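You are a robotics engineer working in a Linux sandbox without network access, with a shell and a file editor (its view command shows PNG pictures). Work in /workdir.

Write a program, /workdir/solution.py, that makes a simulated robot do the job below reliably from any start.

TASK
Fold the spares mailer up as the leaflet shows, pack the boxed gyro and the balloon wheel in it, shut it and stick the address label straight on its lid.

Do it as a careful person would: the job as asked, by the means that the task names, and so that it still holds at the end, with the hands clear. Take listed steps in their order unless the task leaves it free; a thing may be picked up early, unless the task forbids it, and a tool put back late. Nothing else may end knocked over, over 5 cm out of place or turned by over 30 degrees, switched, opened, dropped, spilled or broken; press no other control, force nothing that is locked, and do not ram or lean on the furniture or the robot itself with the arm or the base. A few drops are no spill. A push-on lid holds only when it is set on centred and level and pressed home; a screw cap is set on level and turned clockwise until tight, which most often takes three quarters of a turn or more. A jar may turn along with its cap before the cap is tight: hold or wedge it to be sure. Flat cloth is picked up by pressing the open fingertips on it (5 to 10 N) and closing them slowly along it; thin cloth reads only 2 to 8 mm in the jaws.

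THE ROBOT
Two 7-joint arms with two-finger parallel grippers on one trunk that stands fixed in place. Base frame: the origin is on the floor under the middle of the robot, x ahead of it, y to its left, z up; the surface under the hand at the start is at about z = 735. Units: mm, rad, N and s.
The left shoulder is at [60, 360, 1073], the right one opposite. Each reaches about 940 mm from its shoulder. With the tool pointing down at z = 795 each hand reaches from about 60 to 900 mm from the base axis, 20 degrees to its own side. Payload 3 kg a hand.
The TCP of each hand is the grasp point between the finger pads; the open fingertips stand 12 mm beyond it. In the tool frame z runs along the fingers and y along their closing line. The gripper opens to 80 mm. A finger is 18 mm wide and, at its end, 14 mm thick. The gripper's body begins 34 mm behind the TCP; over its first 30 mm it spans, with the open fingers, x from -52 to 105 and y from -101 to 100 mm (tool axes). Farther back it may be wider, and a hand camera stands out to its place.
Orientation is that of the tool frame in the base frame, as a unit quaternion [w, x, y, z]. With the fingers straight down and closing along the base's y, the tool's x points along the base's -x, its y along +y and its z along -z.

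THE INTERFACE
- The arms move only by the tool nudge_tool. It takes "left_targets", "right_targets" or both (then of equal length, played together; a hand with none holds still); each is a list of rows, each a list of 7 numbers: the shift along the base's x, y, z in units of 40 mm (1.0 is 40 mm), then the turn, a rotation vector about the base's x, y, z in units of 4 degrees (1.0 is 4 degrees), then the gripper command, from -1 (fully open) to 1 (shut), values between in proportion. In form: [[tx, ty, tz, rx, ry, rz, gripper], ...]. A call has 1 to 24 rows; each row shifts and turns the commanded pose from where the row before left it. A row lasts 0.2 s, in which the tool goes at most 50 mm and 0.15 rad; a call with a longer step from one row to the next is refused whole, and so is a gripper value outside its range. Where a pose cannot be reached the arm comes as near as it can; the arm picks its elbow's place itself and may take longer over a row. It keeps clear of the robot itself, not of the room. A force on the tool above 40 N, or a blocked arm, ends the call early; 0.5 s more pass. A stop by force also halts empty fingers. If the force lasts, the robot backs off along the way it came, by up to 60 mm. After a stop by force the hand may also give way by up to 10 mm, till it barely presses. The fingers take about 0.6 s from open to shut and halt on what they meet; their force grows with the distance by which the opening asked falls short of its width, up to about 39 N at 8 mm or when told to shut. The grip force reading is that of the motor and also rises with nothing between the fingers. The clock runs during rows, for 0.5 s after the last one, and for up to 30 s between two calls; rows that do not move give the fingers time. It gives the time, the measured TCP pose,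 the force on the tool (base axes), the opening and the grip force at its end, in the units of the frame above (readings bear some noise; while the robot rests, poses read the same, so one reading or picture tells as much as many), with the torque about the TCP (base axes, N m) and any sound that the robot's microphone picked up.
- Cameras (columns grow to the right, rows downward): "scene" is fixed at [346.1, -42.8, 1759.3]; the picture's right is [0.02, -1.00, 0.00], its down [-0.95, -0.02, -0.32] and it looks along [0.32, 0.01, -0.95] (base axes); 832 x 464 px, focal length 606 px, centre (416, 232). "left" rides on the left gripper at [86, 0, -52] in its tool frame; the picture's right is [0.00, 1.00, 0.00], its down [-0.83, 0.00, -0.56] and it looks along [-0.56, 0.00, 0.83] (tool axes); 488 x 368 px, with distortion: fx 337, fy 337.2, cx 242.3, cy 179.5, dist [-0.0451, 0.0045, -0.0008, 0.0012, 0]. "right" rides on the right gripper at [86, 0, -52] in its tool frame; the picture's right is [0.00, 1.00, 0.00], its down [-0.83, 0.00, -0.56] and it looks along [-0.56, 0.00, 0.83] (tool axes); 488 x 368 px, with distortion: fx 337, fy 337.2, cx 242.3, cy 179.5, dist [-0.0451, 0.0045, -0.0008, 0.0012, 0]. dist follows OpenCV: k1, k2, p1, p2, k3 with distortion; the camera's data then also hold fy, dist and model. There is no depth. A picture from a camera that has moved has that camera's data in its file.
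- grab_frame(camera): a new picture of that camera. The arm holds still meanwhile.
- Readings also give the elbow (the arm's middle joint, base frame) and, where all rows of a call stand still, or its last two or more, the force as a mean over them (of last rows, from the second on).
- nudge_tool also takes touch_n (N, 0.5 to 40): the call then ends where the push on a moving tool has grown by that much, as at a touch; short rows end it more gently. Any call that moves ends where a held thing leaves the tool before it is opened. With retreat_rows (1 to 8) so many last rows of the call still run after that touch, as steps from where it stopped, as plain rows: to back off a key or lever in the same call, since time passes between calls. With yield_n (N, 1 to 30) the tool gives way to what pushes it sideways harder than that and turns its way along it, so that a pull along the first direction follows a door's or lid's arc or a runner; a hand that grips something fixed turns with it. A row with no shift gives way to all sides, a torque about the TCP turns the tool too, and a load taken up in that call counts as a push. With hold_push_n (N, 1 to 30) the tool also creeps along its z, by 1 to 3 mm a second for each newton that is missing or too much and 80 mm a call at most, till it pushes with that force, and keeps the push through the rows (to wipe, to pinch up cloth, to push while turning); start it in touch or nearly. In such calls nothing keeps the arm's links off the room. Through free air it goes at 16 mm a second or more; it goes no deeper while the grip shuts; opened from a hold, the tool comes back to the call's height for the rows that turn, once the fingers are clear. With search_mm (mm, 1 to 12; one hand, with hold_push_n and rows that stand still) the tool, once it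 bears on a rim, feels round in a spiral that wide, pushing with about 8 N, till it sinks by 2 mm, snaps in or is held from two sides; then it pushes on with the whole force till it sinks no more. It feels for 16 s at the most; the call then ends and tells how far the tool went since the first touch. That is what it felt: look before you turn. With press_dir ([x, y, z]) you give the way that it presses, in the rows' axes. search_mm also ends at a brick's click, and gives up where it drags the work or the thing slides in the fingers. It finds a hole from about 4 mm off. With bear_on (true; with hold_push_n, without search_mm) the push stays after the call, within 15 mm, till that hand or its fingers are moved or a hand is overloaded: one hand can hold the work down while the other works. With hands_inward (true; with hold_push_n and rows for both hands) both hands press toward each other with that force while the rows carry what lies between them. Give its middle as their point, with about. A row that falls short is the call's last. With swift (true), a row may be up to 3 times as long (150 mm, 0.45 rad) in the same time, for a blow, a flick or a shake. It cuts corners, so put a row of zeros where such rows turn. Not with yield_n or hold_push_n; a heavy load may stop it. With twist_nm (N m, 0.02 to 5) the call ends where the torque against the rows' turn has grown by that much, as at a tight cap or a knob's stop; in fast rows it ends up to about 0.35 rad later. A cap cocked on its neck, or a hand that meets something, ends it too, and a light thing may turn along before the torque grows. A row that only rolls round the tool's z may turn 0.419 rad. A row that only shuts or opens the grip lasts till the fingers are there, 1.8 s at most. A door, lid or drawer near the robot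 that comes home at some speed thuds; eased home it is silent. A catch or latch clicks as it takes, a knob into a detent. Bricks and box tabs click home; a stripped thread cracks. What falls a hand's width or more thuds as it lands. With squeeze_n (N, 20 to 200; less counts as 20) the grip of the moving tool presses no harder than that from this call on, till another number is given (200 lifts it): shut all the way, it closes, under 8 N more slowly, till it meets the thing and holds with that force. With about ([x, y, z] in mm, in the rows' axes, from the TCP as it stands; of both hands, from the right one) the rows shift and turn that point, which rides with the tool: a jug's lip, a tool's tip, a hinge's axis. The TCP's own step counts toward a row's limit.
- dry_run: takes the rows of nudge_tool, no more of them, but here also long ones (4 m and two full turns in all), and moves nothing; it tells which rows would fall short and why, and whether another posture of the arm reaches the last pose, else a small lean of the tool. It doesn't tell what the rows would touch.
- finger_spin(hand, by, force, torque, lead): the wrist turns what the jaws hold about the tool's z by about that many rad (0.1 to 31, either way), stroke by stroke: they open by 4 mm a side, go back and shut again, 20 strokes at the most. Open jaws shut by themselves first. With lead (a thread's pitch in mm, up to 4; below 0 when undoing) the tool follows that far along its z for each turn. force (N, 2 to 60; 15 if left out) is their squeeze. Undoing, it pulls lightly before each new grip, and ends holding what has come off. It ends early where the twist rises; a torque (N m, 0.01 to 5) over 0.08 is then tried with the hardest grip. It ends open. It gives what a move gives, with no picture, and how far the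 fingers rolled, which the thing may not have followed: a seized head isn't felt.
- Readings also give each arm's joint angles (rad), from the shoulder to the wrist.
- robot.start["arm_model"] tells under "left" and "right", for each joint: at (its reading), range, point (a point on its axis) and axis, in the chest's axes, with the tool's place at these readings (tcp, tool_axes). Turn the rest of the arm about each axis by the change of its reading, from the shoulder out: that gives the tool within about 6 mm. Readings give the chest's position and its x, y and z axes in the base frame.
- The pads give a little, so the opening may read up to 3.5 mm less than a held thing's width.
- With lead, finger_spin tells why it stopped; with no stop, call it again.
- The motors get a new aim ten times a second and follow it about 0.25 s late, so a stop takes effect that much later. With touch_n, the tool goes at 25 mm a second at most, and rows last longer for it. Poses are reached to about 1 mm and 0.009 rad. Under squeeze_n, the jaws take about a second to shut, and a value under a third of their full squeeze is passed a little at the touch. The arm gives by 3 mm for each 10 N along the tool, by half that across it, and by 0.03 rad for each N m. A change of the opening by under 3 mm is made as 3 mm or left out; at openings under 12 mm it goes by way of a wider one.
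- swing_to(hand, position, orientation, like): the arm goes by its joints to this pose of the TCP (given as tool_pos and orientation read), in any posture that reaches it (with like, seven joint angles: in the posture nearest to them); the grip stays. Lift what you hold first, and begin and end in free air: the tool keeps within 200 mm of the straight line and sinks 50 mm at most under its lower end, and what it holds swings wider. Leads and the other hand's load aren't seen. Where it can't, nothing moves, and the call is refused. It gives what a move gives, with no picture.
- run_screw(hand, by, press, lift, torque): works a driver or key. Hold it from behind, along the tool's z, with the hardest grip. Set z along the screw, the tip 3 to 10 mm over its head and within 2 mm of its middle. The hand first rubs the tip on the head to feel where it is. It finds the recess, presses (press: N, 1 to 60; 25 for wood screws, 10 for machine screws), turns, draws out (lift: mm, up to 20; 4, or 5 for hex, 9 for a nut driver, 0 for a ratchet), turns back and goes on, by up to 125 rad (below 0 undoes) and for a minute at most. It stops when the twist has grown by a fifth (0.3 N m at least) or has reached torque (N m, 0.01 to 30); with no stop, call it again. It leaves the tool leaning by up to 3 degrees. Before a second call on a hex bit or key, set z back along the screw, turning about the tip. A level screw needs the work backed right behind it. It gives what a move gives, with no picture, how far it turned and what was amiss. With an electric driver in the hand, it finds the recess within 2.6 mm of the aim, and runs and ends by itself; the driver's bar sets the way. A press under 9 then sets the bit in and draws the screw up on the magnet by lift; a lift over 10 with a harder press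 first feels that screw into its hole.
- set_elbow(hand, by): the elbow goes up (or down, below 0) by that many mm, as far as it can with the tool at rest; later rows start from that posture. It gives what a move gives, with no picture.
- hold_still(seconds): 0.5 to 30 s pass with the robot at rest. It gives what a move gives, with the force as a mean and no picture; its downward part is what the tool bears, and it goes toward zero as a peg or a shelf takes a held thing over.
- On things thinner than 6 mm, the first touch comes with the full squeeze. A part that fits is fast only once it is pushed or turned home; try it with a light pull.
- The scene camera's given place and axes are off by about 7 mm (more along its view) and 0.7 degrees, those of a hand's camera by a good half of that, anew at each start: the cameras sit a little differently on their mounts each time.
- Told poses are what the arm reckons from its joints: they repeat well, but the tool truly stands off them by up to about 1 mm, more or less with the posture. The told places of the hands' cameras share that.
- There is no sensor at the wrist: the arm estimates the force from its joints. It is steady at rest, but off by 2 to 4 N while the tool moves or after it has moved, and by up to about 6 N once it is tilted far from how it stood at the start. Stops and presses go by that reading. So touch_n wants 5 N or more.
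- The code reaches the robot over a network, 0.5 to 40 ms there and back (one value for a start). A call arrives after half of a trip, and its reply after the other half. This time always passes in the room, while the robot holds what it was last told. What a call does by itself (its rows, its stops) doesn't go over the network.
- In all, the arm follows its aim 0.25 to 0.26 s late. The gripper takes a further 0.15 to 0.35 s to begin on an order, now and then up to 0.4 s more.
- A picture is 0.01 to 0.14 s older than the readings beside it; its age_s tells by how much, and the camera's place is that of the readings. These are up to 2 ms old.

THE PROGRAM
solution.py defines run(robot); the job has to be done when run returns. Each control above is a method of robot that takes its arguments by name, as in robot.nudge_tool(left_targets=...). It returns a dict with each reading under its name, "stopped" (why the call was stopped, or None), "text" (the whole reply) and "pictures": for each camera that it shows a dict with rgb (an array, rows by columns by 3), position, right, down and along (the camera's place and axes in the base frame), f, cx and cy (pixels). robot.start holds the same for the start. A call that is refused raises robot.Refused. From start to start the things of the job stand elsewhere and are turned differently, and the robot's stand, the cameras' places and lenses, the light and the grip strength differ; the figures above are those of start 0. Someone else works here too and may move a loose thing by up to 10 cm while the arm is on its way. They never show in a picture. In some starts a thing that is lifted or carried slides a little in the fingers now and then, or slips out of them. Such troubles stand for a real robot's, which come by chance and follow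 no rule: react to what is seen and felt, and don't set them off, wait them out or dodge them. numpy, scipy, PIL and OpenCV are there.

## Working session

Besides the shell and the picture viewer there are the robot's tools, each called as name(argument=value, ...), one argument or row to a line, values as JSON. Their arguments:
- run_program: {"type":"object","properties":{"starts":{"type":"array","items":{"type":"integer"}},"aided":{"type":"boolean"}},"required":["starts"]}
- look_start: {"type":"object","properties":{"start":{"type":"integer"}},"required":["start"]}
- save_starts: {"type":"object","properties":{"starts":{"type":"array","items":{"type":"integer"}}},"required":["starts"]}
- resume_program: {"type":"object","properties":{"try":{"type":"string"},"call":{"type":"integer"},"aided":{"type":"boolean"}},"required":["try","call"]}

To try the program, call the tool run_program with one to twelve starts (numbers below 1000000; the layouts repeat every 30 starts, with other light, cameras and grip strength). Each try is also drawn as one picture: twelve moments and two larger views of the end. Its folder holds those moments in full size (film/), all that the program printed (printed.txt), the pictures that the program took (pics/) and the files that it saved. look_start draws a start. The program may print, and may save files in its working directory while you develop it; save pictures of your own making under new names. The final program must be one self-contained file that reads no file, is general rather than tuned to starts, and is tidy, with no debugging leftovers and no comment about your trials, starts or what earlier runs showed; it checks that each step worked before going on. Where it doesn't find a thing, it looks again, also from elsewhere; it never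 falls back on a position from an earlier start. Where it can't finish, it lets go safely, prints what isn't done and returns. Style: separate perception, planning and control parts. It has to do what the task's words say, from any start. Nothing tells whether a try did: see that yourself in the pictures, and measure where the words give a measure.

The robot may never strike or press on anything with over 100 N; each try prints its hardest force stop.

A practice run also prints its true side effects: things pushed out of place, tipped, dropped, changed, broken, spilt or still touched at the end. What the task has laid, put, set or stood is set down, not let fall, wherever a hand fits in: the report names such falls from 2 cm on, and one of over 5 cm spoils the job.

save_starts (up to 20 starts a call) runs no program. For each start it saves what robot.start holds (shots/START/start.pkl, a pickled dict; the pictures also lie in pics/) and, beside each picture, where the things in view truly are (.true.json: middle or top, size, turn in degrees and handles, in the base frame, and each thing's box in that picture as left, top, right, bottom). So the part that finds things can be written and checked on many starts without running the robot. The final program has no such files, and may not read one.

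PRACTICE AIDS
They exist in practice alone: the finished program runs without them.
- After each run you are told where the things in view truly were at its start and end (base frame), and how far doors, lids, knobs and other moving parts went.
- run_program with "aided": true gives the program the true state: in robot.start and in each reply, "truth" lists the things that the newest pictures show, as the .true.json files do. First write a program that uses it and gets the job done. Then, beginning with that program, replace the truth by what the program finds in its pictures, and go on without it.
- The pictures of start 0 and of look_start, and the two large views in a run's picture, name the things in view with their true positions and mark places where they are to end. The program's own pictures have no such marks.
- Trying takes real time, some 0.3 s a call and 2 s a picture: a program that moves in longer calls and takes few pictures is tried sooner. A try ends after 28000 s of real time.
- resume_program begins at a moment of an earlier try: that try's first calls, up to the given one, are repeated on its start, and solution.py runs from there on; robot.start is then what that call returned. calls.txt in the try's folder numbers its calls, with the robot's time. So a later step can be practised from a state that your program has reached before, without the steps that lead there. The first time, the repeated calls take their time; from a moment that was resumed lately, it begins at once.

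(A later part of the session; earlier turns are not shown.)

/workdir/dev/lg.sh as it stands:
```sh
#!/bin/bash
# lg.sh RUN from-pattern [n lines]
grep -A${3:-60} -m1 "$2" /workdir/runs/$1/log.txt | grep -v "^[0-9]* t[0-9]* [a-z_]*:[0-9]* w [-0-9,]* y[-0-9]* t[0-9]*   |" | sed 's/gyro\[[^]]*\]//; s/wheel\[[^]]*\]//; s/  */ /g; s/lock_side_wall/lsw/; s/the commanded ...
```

```bash
cd /workdir; for r in 4 6; do echo $r; dev/lg.sh 072_start$r "== locking the left" 62 140 | grep "lsw\|STOP" | tail -n +6 | head -36; done
```

```text
4
191 t351 lsw:3 l 650,-198,748 y-1 t0 Lo=72 | l[-1,2,-2] w80 s32 r[0,-2,13] w3 
192 t353 lsw:3 l 650,-198,748 y-1 t0 Li=25 Lo=88 Lt=58 | l[1,0,2] w61 s32 r[0,-2,14] w3 
193 t354 lsw:7 l 650,-198,748 y-1 t0 Li=21 Lo=90 Lt=71 | l[-1,2,1] w56 s32 r[0,-3,14] w3 
194 t357 lsw:7 l 650,-199,748 y-1 t0 LBe=96 Li=49 Lt=98 | l[-2,1,1] w32 s23 r[1,1,1] w3 STOP stopped in row 6 (left hand): the held thing le
195 t358 lsw:7 r 651,-198,748 y-1 t0 LFe=96 | l[-1,2,0] w32 r[0,-4,13] w3 s64 
196 t358 lsw:7 l 651,-198,748 y-1 t0 | l[-1,3,0] w32 s23 r[0,-5,13] w3 
197 t360 lsw:7 l 650,-197,749 y-1 t0 Li=60 | l[-1,0,-2] w23 s19 r[0,-2,13] w3 
198 t361 lsw:7 l 651,-196,749 y-1 t0 LBe=90 LFe=90 Li=76 Lo=89 Lt=88 | l[-3,-1,1] w19 s19 r[2,2,11] w3 
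199 t362 lsw:9 l 650,-195,748 y0 t0 Li=37 Lo=51 Lt=56 | l[-2,2,-1] w60 s19 r[1,2,11] w3 
200 t364 lsw:11 l 650,-195,749 y0 t0 | l[-1,1,0] w80 s20 r[1,2,12] w3 
203 t368 lsw:15 l 650,-195,749 y0 t0 | l[-1,0,0] w80 s48 q6=0.32 r[0,1,12] w3 
204 t371 lsw:15 l 651,-197,749 y0 t0 Lo=90 | l[-2,4,-1] w60 s26 r[1,0,14] w3 
205 t372 lsw:7 l 651,-197,748 y0 t0 Lt=58 | l[-1,4,1] w56 s22 r[1,-1,13] w3 
206 t374 lsw:7 l 651,-199,748 y-1 t0 Li=59 Lt=90 | l[0,4,3] w31 s11 r[1,-3,12] w3 
207 t375 lsw:7 l 651,-198,749 y-1 t0 Li=65 Lt=96 | l[-1,2,-3] w22 s8 r[0,-3,13] w3 
208 t377 lsw:7 l 651,-196,749 y-1 t0 Li=93 Lt=76 | l[-2,0,0] w16 s8 r[2,-1,12] w3 
209 t378 lsw:9 l 651,-196,748 y0 t0 Li=45 Lo=52 Lt=56 | l[-1,2,-2] w60 s8 r[1,-1,11] w3 
210 t380 lsw:11 l 650,-196,748 y0 t0 | l[0,1,-1] w80 s11 r[1,-1,12] w3 
213 t383 lsw:15 l 650,-196,748 y0 t0 | l[-1,0,-1] w80 s38 r[0,-1,12] w3 
214 t387 lsw:15 l 650,-196,749 y0 t0 LFe=91 Lo=90 | l[-1,3,-1] w60 s17 r[0,0,13] w3 
215 t388 lsw:7 l 651,-197,748 y0 t0 | l[-1,4,-1] w56 s13 r[0,-1,12] w3 
216 t390 lsw:7 l 652,-200,748 y-1 t0 Li=66 Lo=88 Lt=85 | l[-1,3,2] w30 s3 r[0,-4,13] w3 
217 t392 lsw:7 l 651,-198,748 y-1 t0 Li=79 Lt=82 | l[-1,0,0] w22 s-1 r[0,-2,13] w3 
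218 t393 lsw:7 l 651,-198,748 y-1 t0 Li=102 Lo=90 Lt=71 | l[0,0,2] w13 s-1 r[0,-2,12] w3 
219 t394 lsw:8 r 651,-198,748 y-1 t0 Li=104 | l[-3,2,4] w12 r[0,-3,15] w3 s64 
220 t394 lsw:8 l 651,-197,748 y-1 t0 LFe=89 Li=83 Lo=88 Lt=73 | l[-2,0,-1] w37 s7 r[-2,-4,16] w3 
221 t400 lsw:8 l 650,-195,748 y0 t0 Li=81 Lt=85 | l[-2,-11,14] w39 s-3 r[1,3,13] w3 
222 t401 lsw:8 l 650,-194,748 y0 t0 Li=85 Lt=82 | l[-1,-13,14] w39 s-4 r[1,4,14] w3 
223 t404 lsw:8 l 650,-192,748 y0 t0 Li=103 Lt=71 | l[-4,-15,12] w39 s-8 r[3,8,14] w3 
224 t406 lsw:8 l 650,-192,748 y0 t0 | l[-6,-9,17] w36 s-2 r[4,8,13] w3 
225 t408 lsw:8 l 650,-192,748 y0 t0 | l[-9,-6,25] w36 s-1 r[4,8,12] w3 
226 t408 lsw:8 l 650,-192,748 y0 t0 Li=101 | l[-10,-4,27] w36 s-1 r[4,8,12] w3 
227 t409 lsw:8 l 650,-192,748 y0 t0 | l[-11,-4,29] w36 s-1 r[5,8,12] w3 
228 t411 lsw:8 w 650,-192,748 y0 t0 Lt=74 | l[-10,-4,28] w36 r[4,8,12] w3 
229 t412 lsw:8 r 650,-192,748 y0 t0 Li=99 | l[-10,-4,28] w36 r[3,7,15] w3 s63 
230 t413 lsw:8 l 650,-193,748 y0 t0 | l[-1,2,-1] w36 s7 r[1,5,17] w3 
6
206 t378 lsw:3 l 652,-197,748 y-1 t0 Li=40 Lo=70 | l[1,1,-2] w80 s31 r[1,-6,11] w3 
207 t381 lsw:3 l 652,-197,748 y-1 t0 Li=69 Lo=89 Lt=18 | l[0,0,-1] w61 s31 r[1,-6,11] w3 
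208 t382 lsw:7 l 652,-197,748 y0 t0 Li=79 Lo=90 | l[0,0,0] w56 s31 r[1,-6,11] w3 
209 t384 lsw:7 l 652,-198,748 y-1 t0 LFe=94 Li=134 Lt=14 | l[0,4,1] w30 s22 r[0,-6,11] w3 
210 t387 lsw:7 l 652,-196,749 y0 t0 LBe=90 LFe=90 Li=137 Lt=19 | l[-2,-1,-1] w23 s19 r[2,-3,11] w3 
211 t388 lsw:7 l 651,-195,749 y0 t0 Li=133 Lt=32 | l[-1,-3,-2] w17 s19 r[2,-2,11] w3 
212 t390 lsw:9 l 651,-195,748 y0 t0 Li=77 Lo=51 Lt=14 | l[-1,1,-1] w60 s18 r[3,0,11] w3 
213 t391 lsw:11 l 651,-195,748 y0 t0 | l[1,-1,-1] w80 s20 r[1,-1,11] w3 
216 t395 lsw:15 l 651,-195,748 y0 t0 | l[-1,2,-4] w80 s48 q6=0.32 r[2,-1,10] w3 
217 t399 lsw:15 l 652,-196,749 y0 t0 Lo=90 | l[-1,2,-5] w60 s26 r[2,-2,10] w3 
218 t400 lsw:7 l 652,-196,748 y0 t0 Li=83 | l[0,2,-1] w56 s22 r[1,-4,11] w3 
219 t402 lsw:7 l 652,-198,749 y-1 t0 Li=126 Lt=22 | l[0,1,-1] w31 s12 r[1,-2,-1] w3 STOP stopped in row 6 (left hand): the held thing left t
220 t404 lsw:7 r 652,-198,748 y-1 t0 | l[-1,2,-2] w32 r[3,-4,10] w3 s63 
221 t404 lsw:7 l 652,-198,749 y-1 t0 Lo=89 | l[-2,2,-3] w32 s12 r[3,-4,9] w3 
222 t405 lsw:7 l 651,-197,749 y0 t0 Li=134 Lo=90 | l[0,-1,-3] w23 s9 r[2,-4,9] w3 
223 t406 lsw:7 l 651,-196,748 y0 t0 Li=132 Lt=35 | l[0,-3,-2] w15 s9 r[2,-3,10] w3 
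224 t408 lsw:9 l 651,-196,748 y0 t0 Li=78 Lo=52 Lt=15 | l[1,0,-1] w60 s9 r[2,-3,11] w3 
225 t410 lsw:11 l 650,-196,748 y0 t0 | l[-1,-1,-2] w80 s11 r[1,-3,10] w3 
228 t414 lsw:15 l 650,-195,748 y0 t0 | l[0,-1,-3] w80 s37 r[0,-4,10] w3 
229 t417 lsw:15 l 650,-196,749 y0 t0 Lo=90 | l[0,2,-4] w60 s17 r[1,-2,11] w3 
230 t418 lsw:7 l 650,-196,748 y0 t0 Li=81 | l[-2,5,0] w56 s13 r[1,-3,11] w3 
231 t421 lsw:7 l 651,-198,748 y-1 t0 Li=124 Lo=88 Lt=24 | l[1,1,-1] w32 s2 r[0,-1,2] w3 STOP stopped in row 6 (left hand): the held thing le
232 t422 lsw:7 r 651,-198,748 y-1 t0 | l[1,1,-2] w32 r[0,-5,12] w3 s63 
233 t423 lsw:7 l 651,-198,748 y-1 t0 | l[1,1,-2] w32 s2 r[0,-5,12] w3 
234 t424 lsw:7 l 650,-197,748 y0 t0 Li=134 Lo=90 | l[1,-1,-2] w21 s-1 r[0,-4,12] w3 
235 t425 lsw:7 l 650,-196,748 y0 t0 Li=131 Lt=38 | l[-1,-3,0] w14 s-1 r[0,-2,11] w3 
236 t427 lsw:9 l 650,-196,748 y0 t0 Li=78 Lo=52 Lt=17 | l[0,0,0] w60 s-1 r[0,-2,12] w3 
237 t428 lsw:11 l 650,-196,748 y0 t0 | l[-2,-1,-2] w80 s3 r[1,-3,10] w3 
240 t432 lsw:15 l 650,-196,748 y0 t0 | l[-1,0,-4] w80 s24 r[2,-2,11] w3 
241 t436 lsw:15 l 650,-197,749 y0 t0 Lo=89 | l[0,3,-4] w61 s9 r[2,-2,12] w3 
```

```bash
cd /workdir; ls; wc -l src/*.py
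```

```text
__pycache__
build.py
dev
mk.sh
pics
runs
shots
solution.py
src
start0
tmp
tools_mont.py
  212 src/a_base.py
  284 src/b_percep.py
  227 src/d_control.py
  567 src/e_plan.py
  503 src/f_job.py
 1793 total
```

```bash
cd /workdir; cat src/f_job.py
```

```text
# ----------------------------------------------------------------------- job

WORK_AREA = ((430, 900), (-650, 650))
STATION_FROM_BOARD = -118
SIDE_PANELS = ("front ear", "back ear", "outer", "top", "inner")
LOCKED_TOP = 60.3
HOLDING_FORCE = 16
TRIES = 3


class Job:
    """The steps of the job, each with the look or the feel that shows it has worked.

    The right arm works with its elbow out, which keeps its wrist bent and the arms apart. The left
    one has a shelf beside it and keeps its elbow up.
    """

    def __init__(self, robot):
        self.arms = Arms(robot)
        self.mounts = {camera: np.zeros(len(Fit.MOUNT_SPREAD)) for camera in HANDS}
        self.box = {}
        self.packed = []
        self.station = None

    def steps(self):
        return [
            ("finding the things", self.survey),
            ("placing the blank", self.place_blank),
            ("raising the back wall", self.raise_back_wall),
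            ("creasing the back wall", self.crease_back_wall),
            ("raising the front wall", self.raise_front_wall),
            ("taking it in the left hand", self.hold_for_right_side),
            ("folding the right ears", lambda: self.fold_ears("right")),
            ("locking the right wall", lambda: self.lock_side_wall("right")),
            ("taking it in the right hand", self.hold_for_left_side),
            ("folding the left ears", lambda: self.fold_ears("left")),
            ("locking the left wall", lambda: self.lock_side_wall("left")),
            ("letting go of the tray", self.leave_tray),
            ("packing the gyro", lambda: self.pack(GYRO, 45)),
            ("packing the wheel", lambda: self.pack(WHEEL, 52)),
            ("creasing the wings", self.crease_wings),
            ("shutting the lid", self.shut_lid),
            ("peeling the label", self.peel_label),
            ("sticking the label on", self.stick_label),
        ]

    # looking

    def plan(self, kind, hand, *more):
        return kind(Frame.of(self.box), hand, *more)

    def look(self, *hands):
        self.arms.wait(0.5)
        return [View(hand, self.arms.shoot(hand), self.mounts) for hand in hands]

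    def look_from(self, poses):
        self.arms.move_both({hand: Leg(pose) for hand, pose in poses.items()})
        return self.look(*poses)

    def look_around(self, hands, *places):
        """Views of the mailer from some of a LookPlan's places."""
        return [view for place in places
                for view in self.look_from({hand: place(self.plan(LookPlan, hand)) for hand in hands})]

    def track(self, views, loose=(), reach=12):
        """Bring the mailer's state up to date; loose gives the creases whose angles are in doubt."""
        spread = {"x": 8, "y": 8, "yaw": 3, **dict(loose)}
        fit = Fit(MAILER, self.box, spread, views, reach)
        if fit.support() < 0.4:
            refits = [Fit(MAILER, guess, spread, views, 20) for guess in nearby(self.box)]
            fit = max(fit, *refits, key=Fit.support)
        if fit.support() < 0.3:
            raise Trouble("the mailer is not where or how it should be")
        self.box = fit.state

    def track_blank(self, views):
        self.box = search(MAILER, views, around(self.box, 130))[0]
        self.track(views)

    def swing_elbow(self, hand, swivel, place=LookPlan.aloft):
        pose = place(self.plan(LookPlan, hand))
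        self.arms.move(hand, Leg(pose))
        self.arms.swing(hand, pose, swivel)

    def straighten_left_arm(self):
        """Unwind the left shoulder, with the elbow upright or, where the shelf is near, a little inward."""
        self.swing_elbow("left", np.interp(self.box["y"], (-100, -20), (ELBOW_IN, 0)), LookPlan.overhead)

    # the flat blank

    def survey(self):
        front = Frame.on_board(565, 0)
        views = []
        for poses in zip(*(LookPlan(front, hand).overviews() for hand in HANDS)):
            views += self.look_from(dict(zip(HANDS, poses)))
            blank, score = search(MAILER, views, WORK_AREA)
            if score > 0.3:
                break
        else:
            raise Trouble("the mailer was not found")
        self.box = blank
        for poses in zip(*(self.plan(LookPlan, hand).calibration() for hand in HANDS)):
            views += self.look_from(dict(zip(HANDS, poses)))
        fit = Fit(MAILER, blank, {"x": 20, "y": 20, "yaw": 5}, views, 20, HANDS)
        board = find(BOARD, views, around(blank, 200))
        if fit.support() < 0.5 or board is None:
            raise Trouble("the mailer and its board could not be made out")
        self.box, self.station = fit.state, Frame.of(board).moved((STATION_FROM_BOARD, 0, 0))

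    def place_blank(self):
        """Push the blank until its front wall overhangs the board, where a finger gets under it."""
        for _ in range(2 * TRIES):
            u, v, _ = self.station.local(Frame.of(self.box).origin)
            if abs(v) > 30:
                hand = "left" if v > 0 else "right"
                self.arms.move(hand, *self.plan(PushPlan, hand).inward(abs(v), self.station))
            elif -10 < u < 6 and abs(self.box["yaw"] - self.station.state()["yaw"]) < 3:
                return
            else:
                self.push_lengthwise(self.station.moved((0, v, 0)))
            self.track_blank(self.look_around(HANDS, LookPlan.corner))
        raise Trouble("the blank would not slide into place")

    def push_lengthwise(self, goal):
        plans = {hand: self.plan(PushPlan, hand) for hand in HANDS}
        self.arms.move_both({hand: plans[hand].hover(goal) for hand in HANDS})
        self.arms.wait(0.5)
        if Fit(MAILER, self.box, {"x": 1, "y": 1}, self.look(*HANDS), 3).support() < 0.3:
            self.arms.move_both({hand: Leg(plans[hand].hover(goal).poses[0]) for hand in HANDS})
            return
        for legs in zip(*(plans[hand].lengthwise(goal) for hand in HANDS)):
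            self.arms.move_both(dict(zip(HANDS, legs)))

    def raise_back_wall(self):
        arms = self.arms
        self.swing_elbow("right", ELBOW_MIDWAY)
        arms.turn_elbow("right", ELBOW_OUT)
        front, rear = self.plan(BackWallPlan, "right"), self.plan(BackWallPlan, "left")
        arms.move_both({"right": front.to_front_edge(), "left": rear.to_pin()})
        arms.turn_elbow("right", ELBOW_OUT)
        arms.move("left", rear.pin())
        arms.bear_down("left", 23)
        arms.move("right", *front.lift_base())
        arms.wait(5)
        arms.move("right", front.lower_base())
        arms.move_both({"right": front.around_base(), "left": rear.unpin()})
        arms.move("right", *front.tip_base_down())
        self.box["back"] = 48
        self.track(self.look(*HANDS), {"back": 8, "lid": 3}, 20)
        if self.box["back"] < 30:
            raise Trouble("the back wall did not come up")

    def crease_back_wall(self):
        """Card springs back, so the wall is folded far over to come to rest upright."""
        arms = self.arms
        for _ in range(TRIES):
            front, rear = self.plan(BackWallPlan, "right"), self.plan(BackWallPlan, "left")
            arms.turn_elbow("right", ELBOW_OUT)
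            arms.move_both({"right": front.to_base(), "left": rear.to_rear()})
            arms.move("right", front.hold_base())
            arms.bear_down("right", 23)
            with suppress(Blocked):
                arms.move("left", *rear.overfold())
                for angle in (165, 170):
                    if arms.force("left") < 30:
                        arms.move("left", rear.overfold_to(angle))
                        arms.wait(1)
            arms.wait(9)
            arms.move("left", *rear.release())
            arms.move("right", front.off_base())
            self.box.update({"back": 89, "lid": -23, "left back ear": -30, "right back ear": -30})
            self.track(self.look(*HANDS), {"back": 5, "lid": 10, "left back ear": 10, "right back ear": 10})
            if self.box["back"] > 81:
                return
            arms.move("left", rear.around_lid())
        raise Trouble("the back wall does not stay upright")

    # the tray

    def raise_front_wall(self):
        arms = self.arms
        for _ in range(TRIES):
            holder, lifter = self.plan(FrontWallPlan, "left"), self.plan(FrontWallPlan, "right")
            arms.turn_elbow("right", ELBOW_OUT)
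            angle = max(self.box.get("front", 0) - 6, 0)
            arms.move_both({"right": lifter.to_edge(angle), "left": holder.to_base()})
            arms.move("left", holder.hold_base())
            arms.bear_down("left", 28)
            with suppress(Blocked):
                arms.move("right", *lifter.raise_wall(angle))
            arms.move("left", holder.off_base())
            arms.grip("right", SHUT)
            if self.pinches_card("right"):
                self.box["front"] = 90
                self.slide_box("right", 0, 0)
                return
            arms.move("right", *lifter.let_go())
            self.box["front"] = 25
            self.track(self.look_around(HANDS, LookPlan.corner), {"front": 20, "lid": 5})
        raise Trouble("the front wall does not come up")

    def pinches_card(self, hand):
        return 0.5 < self.arms.width(hand) < 4.5

    def slide_box(self, holder, u, v):
        """The hand that holds the front wall slides the box to u, v from the station and presses it down."""
        self.box.update(self.station.moved((u, v, 0)).state())
        self.arms.move(holder, *self.plan(FrontWallPlan, holder).slide())
        self.arms.bear_down(holder, HOLDING_FORCE)

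    def hand_over(self, hand):
        self.arms.move(hand, *self.plan(FrontWallPlan, hand).take())
        if not self.pinches_card(hand):
            raise Trouble("the front wall is not between the fingers")
        self.arms.move(OTHER[hand], *self.plan(FrontWallPlan, OTHER[hand]).let_go())

    def hold_for_right_side(self):
        self.hand_over("left")
        self.slide_box("left", 0, 0)

    def hold_for_left_side(self):
        """The left wrist stays bent without the elbow going far out if the box stands farther off."""
        self.arms.turn_elbow("right", ELBOW_OUT)
        self.hand_over("right")
        x, y, _ = self.station.origin
        self.slide_box("right", np.clip(np.interp(y, (-150, 0), (640, 680)) - x, 0, 150), -80)
        if self.arms.swivel("left") < 8:
            self.swing_elbow("left", ELBOW_UP)

    def fold_ears(self, hand):
        arms = self.arms
        self.track(self.look_around([hand], LookPlan.beside, LookPlan.corner), {"lid": 5, "back": 2})
        ears = {f"{hand} back ear": SideWallPlan.back_ear, f"{hand} front ear": SideWallPlan.front_ear}
        standing_out = list(ears)
        for _ in range(TRIES):
            plan = self.plan(SideWallPlan, hand)
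            arms.turn_elbow(hand, {"left": ELBOW_UP, "right": ELBOW_OUT}[hand])
            try:
                if f"{hand} back ear" in standing_out:
                    arms.move(hand, *plan.hook_back_ear())
                arms.turn_elbow(hand, {"left": ELBOW_MIDWAY, "right": ELBOW_OUT}[hand])
                for ear in standing_out:
                    fold, leave = ears[ear](plan)
                    arms.move(hand, *fold)
                    arms.wait(6)
                    arms.move(hand, *leave)
                arms.move(hand, *plan.right_back_wall())
            except Blocked:
                arms.move(hand, plan.away_from(arms.aim[hand]))
                arms.bear_down(OTHER[hand], HOLDING_FORCE)
            self.box.update({"back": 90, **dict.fromkeys(ears, 93)})
            views = self.look_around([hand], LookPlan.corner)
            self.track(views, reach=6)
            standing_out = [ear for ear in ears if flap_angle(self.box, ear, views) < 70]
            if not standing_out:
                return
        raise Trouble(f"the {standing_out[0]} does not stay folded in")

    def lock_side_wall(self, hand):
        arms = self.arms
        arms.turn_elbow(hand, {"left": ELBOW_UP, "right": ELBOW_OUT}[hand])
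        arms.move(hand, *self.plan(SideWallPlan, hand).raise_wall())
        for _ in range(TRIES):
            plan = self.plan(SideWallPlan, hand)
            with suppress(Blocked):
                arms.move(hand, *plan.pinch_wall())
            sunk = 7 < arms.width(hand) < 14 and self.sink_tabs(hand, plan)
            arms.move(hand, plan.leave_wall())
            self.box.update({f"{hand} {panel}": 90 for panel in SIDE_PANELS})
            views = self.look_around([hand], LookPlan.corner)
            if sunk and stands_upright(self.box, f"{hand} outer", views):
                self.track(views, reach=6)
                return
            arms.move(hand, *plan.gather_wall())
        raise Trouble(f"the {hand} wall does not lock")

    def sink_tabs(self, hand, plan):
        """Work the tabs of a pinched wall into their slots; its top then lies level with the other walls."""
        arms = self.arms
        v, _ = plan.palm_at(arms.reached(hand))
        for _ in range(TRIES):
            arms.bear_down(OTHER[hand], HOLDING_FORCE)
            with suppress(Blocked):
                arms.move(hand, *plan.sweep_tabs(v))
                arms.bear_down(hand, 30)
                arms.wait(2)
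                if plan.palm_at(arms.reached(hand))[1] < LOCKED_TOP:
                    return True
        return False

    def leave_tray(self):
        self.swing_elbow("left", ELBOW_IN)
        self.slide_box("right", 0, 5)
        self.arms.move("right", *self.plan(FrontWallPlan, "right").let_go())
        views = self.look_around(HANDS, LookPlan.corner, LookPlan.beside)
        self.track(views, {"lid": 5})
        for hand in HANDS:
            if not stands_upright(self.box, f"{hand} outer", views):
                raise Trouble(f"the {hand} wall has sprung open")

    # the contents

    def locate(self, shape, hand, z=0.0):
        """Look for a thing on the hand's side of the box, from one place after another."""
        views, beside = [], self.box["y"] + SIDE[hand] * np.array([110, 620])
        for pose in LookPlan(self.station, hand).side_views():
            views += self.look_from({hand: pose})
            state = find(shape, views, (WORK_AREA[0], sorted(beside)), z)
            if state is not None:
                return state
        raise Trouble(f"the {shape.name} was not found")

    def hover_over(self, shape, hand, plan_for, z=0.0):
        """Bring a hand over a thing, following it until it is seen to lie still there; returns its state."""
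        state = self.locate(shape, hand, z)
        for _ in range(2 * TRIES):
            self.arms.move(hand, plan_for(state).hover())
            self.arms.wait(0.5)
            seen = find(shape, self.look(hand), around(state, 40), z)
            if seen is None:
                self.arms.lift(hand, CARD_Z + 160)
                state = self.locate(shape, hand, z)
            elif apart(seen, state) < 5:
                return seen
            else:
                state = seen
        raise Trouble(f"the {shape.name} does not stay in one place")

    def pack(self, shape, width):
        arms, hand, box = self.arms, "left", Frame.of(self.box)
        taken = [box.local(Frame.of(state).origin)[1] for state in self.packed]
        v = 38 if taken and taken[0] < 0 else -36

        def plan_for(state):
            return self.plan(PackPlan, hand, shape, state)

        for _ in range(TRIES + 1):
            plan = plan_for(self.hover_over(shape, hand, plan_for))
            arms.move(hand, plan.descend(), touch_n=15)
            arms.grip(hand, SHUT, squeeze_n=40)
            arms.wait(0.5)
            if abs(arms.width(hand) - width) < 6:
                with suppress(Slipped):
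                    arms.move(hand, plan.carry(v), carrying=True)
                    arms.move(hand, plan.set_down(v), touch_n=12)
            arms.grip(hand, max(arms.width(hand), width) + 11, squeeze_n=200)
            arms.lift(hand, CARD_Z + 120)
            for place in (LookPlan.above, LookPlan.above_aslant):
                seen = find(shape, self.look_around([hand], place), around(self.box, 75), CARD)
                if seen is not None and np.all(np.abs(box.local(Frame.of(seen).origin)[:2]) < (45, 80)):
                    self.packed.append(seen)
                    return
        raise Trouble(f"the {shape.name} could not be put in")

    # the lid

    def crease_wing(self, hand):
        """Fold a wing onto the lid and pinch the two together."""
        plan = self.plan(LidPlan, hand)
        for _ in range(TRIES):
            self.arms.move(hand, *plan.fold_wing(), Leg(plan.pinch_wing()))
            if 4 < self.arms.width(hand) < 9:
                return
            self.arms.move(hand, *plan.leave_wing())
        raise Trouble(f"the {hand} wing does not fold over")

    def crease_wings(self):
        """One hand steadies the lid while the other one folds; the right hand ends holding the tuck flap bent."""
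        arms = self.arms
        self.straighten_left_arm()
        self.track(self.look_around(HANDS, LookPlan.beside), {"lid": 5})
        left, right = self.plan(LidPlan, "left"), self.plan(LidPlan, "right")
        rise = 180 - self.box["back"] - self.box["lid"]
        arms.turn_elbow("right", ELBOW_MIDWAY)
        arms.move_both({"left": left.beside_wing(), "right": right.over_flap(rise)})
        arms.move("right", *right.pinch_flap(rise), right.stand_lid(rise))
        self.crease_wing("left")
        loosen, leave = right.leave_flap()
        arms.move("right", loosen)
        arms.move("left", Leg(left.pinch_wing(lower=6), step=GENTLE))
        arms.move("right", leave, Leg(right.beside_wing().poses[-1]))
        arms.turn_elbow("right", ELBOW_UP)
        self.crease_wing("right")
        arms.wait(5)
        arms.move("right", *right.leave_wing())
        arms.turn_elbow("right", ELBOW_LOW)
        arms.move("right", right.to_flap())
        arms.turn_elbow("right", ELBOW_OUT)
        arms.move("right", *right.fold_flap())
        arms.move("left", *left.leave_wing())
        self.box.update({"lid": -4, "tuck": 107, "left wing": 103, "right wing": 103})

    def shut_lid(self):
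        arms = self.arms
        self.track(self.look_around(["left"], LookPlan.beside, LookPlan.corner), {"lid": 3})
        left, right = self.plan(LidPlan, "left"), self.plan(LidPlan, "right")
        arms.move("left", *left.hold_side_wall())
        arms.bear_down("left", 18)
        arms.move("right", *right.guide_flap_in(), *right.push_lid_home())
        arms.wait(2)
        arms.move("right", right.leave_lid())
        arms.move("left", left.leave_side_wall())
        self.box.update({"lid": 91, "tuck": 88})
        self.check_lid()

    def check_lid(self):
        views = self.look_around(HANDS, LookPlan.corner, LookPlan.across)
        self.track(views)
        if lid_gap(self.box, views) > 0.08:
            raise Trouble("the lid does not stay shut")

    # the label

    def peel_label(self):
        arms, hand = self.arms, "right"

        def plan_for(state):
            return LabelPlan(Frame.of({**state, "z": 0}), hand)

        self.straighten_left_arm()
        arms.move("left", Leg(self.plan(LookPlan, "left").behind()))
        for _ in range(TRIES):
            state = self.hover_over(LABEL, hand, plan_for, LABEL_Z)
            plan = plan_for(state)
            arms.turn_elbow(hand, ELBOW_OUT)
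            arms.move(hand, plan.approach())
            arms.wait(0.5)
            seen = find(LABEL, self.look(hand), around(state, 20), LABEL_Z)
            if seen is not None and apart(seen, state) < 7:
                arms.move(hand, plan.reach())
                with suppress(Blocked):
                    arms.move(hand, plan.grasp())
                arms.wait(1)
                arms.move(hand, *plan.peel())
                if find(LABEL, self.look(hand), around(state, 20), LABEL_Z) is None:
                    return
            arms.lift(hand, CARD_Z + 190)
        raise Trouble("the label does not come off its feeder")

    def label_in_hand(self):
        """How the label sits between the right hand's fingers, as the left hand's camera shows it."""
        plan, views = self.plan(LabelPlan, "right"), []
        self.arms.move("right", plan.over_lid())
        for place in (LookPlan.behind, LookPlan.behind_aslant):
            views += self.look_around(["left"], place)
            fit = Fit(HeldLabel(plan.tips(*plan.OVER_LID)), plan.HELD_TRUE,
                      {"along": 8, "across": 8, "turn": 8, "droop": 4}, views, 20)
            if fit.support() > 0.6:
                return fit.state
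        raise Trouble("the label is not between the fingers")

    def label_on_lid(self):
        box = Frame.of(self.box)
        guess = {**box.moved((0, -LabelPlan.PLACE, 0)).state(), "z": LabelPlan.LID_TOP - 2}
        views = []
        for place in (LookPlan.above, LookPlan.above_aslant):
            views += self.look_around(["left"], place)
            fit = Fit(LABEL, guess, {"x": 10, "y": 10, "yaw": 8}, views, 20)
            if fit.support() > 0.5:
                return fit.state
        raise Trouble("the label does not lie on the lid")

    def stick_label(self):
        """The left hand holds the laid part down while the glued end is drawn off the right one's finger."""
        arms = self.arms
        left, right = self.plan(LabelPlan, "left"), self.plan(LabelPlan, "right", self.label_in_hand())
        arms.move("right", *right.lay())
        arms.move("left", *left.hold_down())
        arms.move("right", *right.release())
        arms.move("left", left.lift_off())
        arms.move("right", right.withdraw())
        laid = LabelPlan(Frame.of({**self.label_on_lid(), "z": 0}), "left")
        for u in (34, 11, -11, -34):
            arms.move("left", *laid.dab(u))
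        yaw = self.label_on_lid()["yaw"]
        self.check_lid()
        if abs(yaw - self.box["yaw"]) > 5:
            raise Trouble("the label lies askew")

    def give_up(self):
        """Let go where the hands are and lift them clear."""
        for hand in HANDS:
            try:
                self.arms.grip(hand, min(self.arms.width(hand) + 40, OPEN), squeeze_n=200)
                self.arms.lift(hand, CARD_Z + 250)
            except Trouble as trouble:
                print(f"The {hand} hand could not be lifted clear: {trouble}.")


def run(robot):
    job = Job(robot)
    steps = job.steps()
    for index, (name, step) in enumerate(steps):
        try:
            step()
        except Trouble as trouble:
            print(f"Stopped while {name}: {trouble}.")
            print("Not done:", ", ".join(name for name, _ in steps[index:]))
            job.give_up()
            return
    print("The mailer is packed, shut and labelled.")
```

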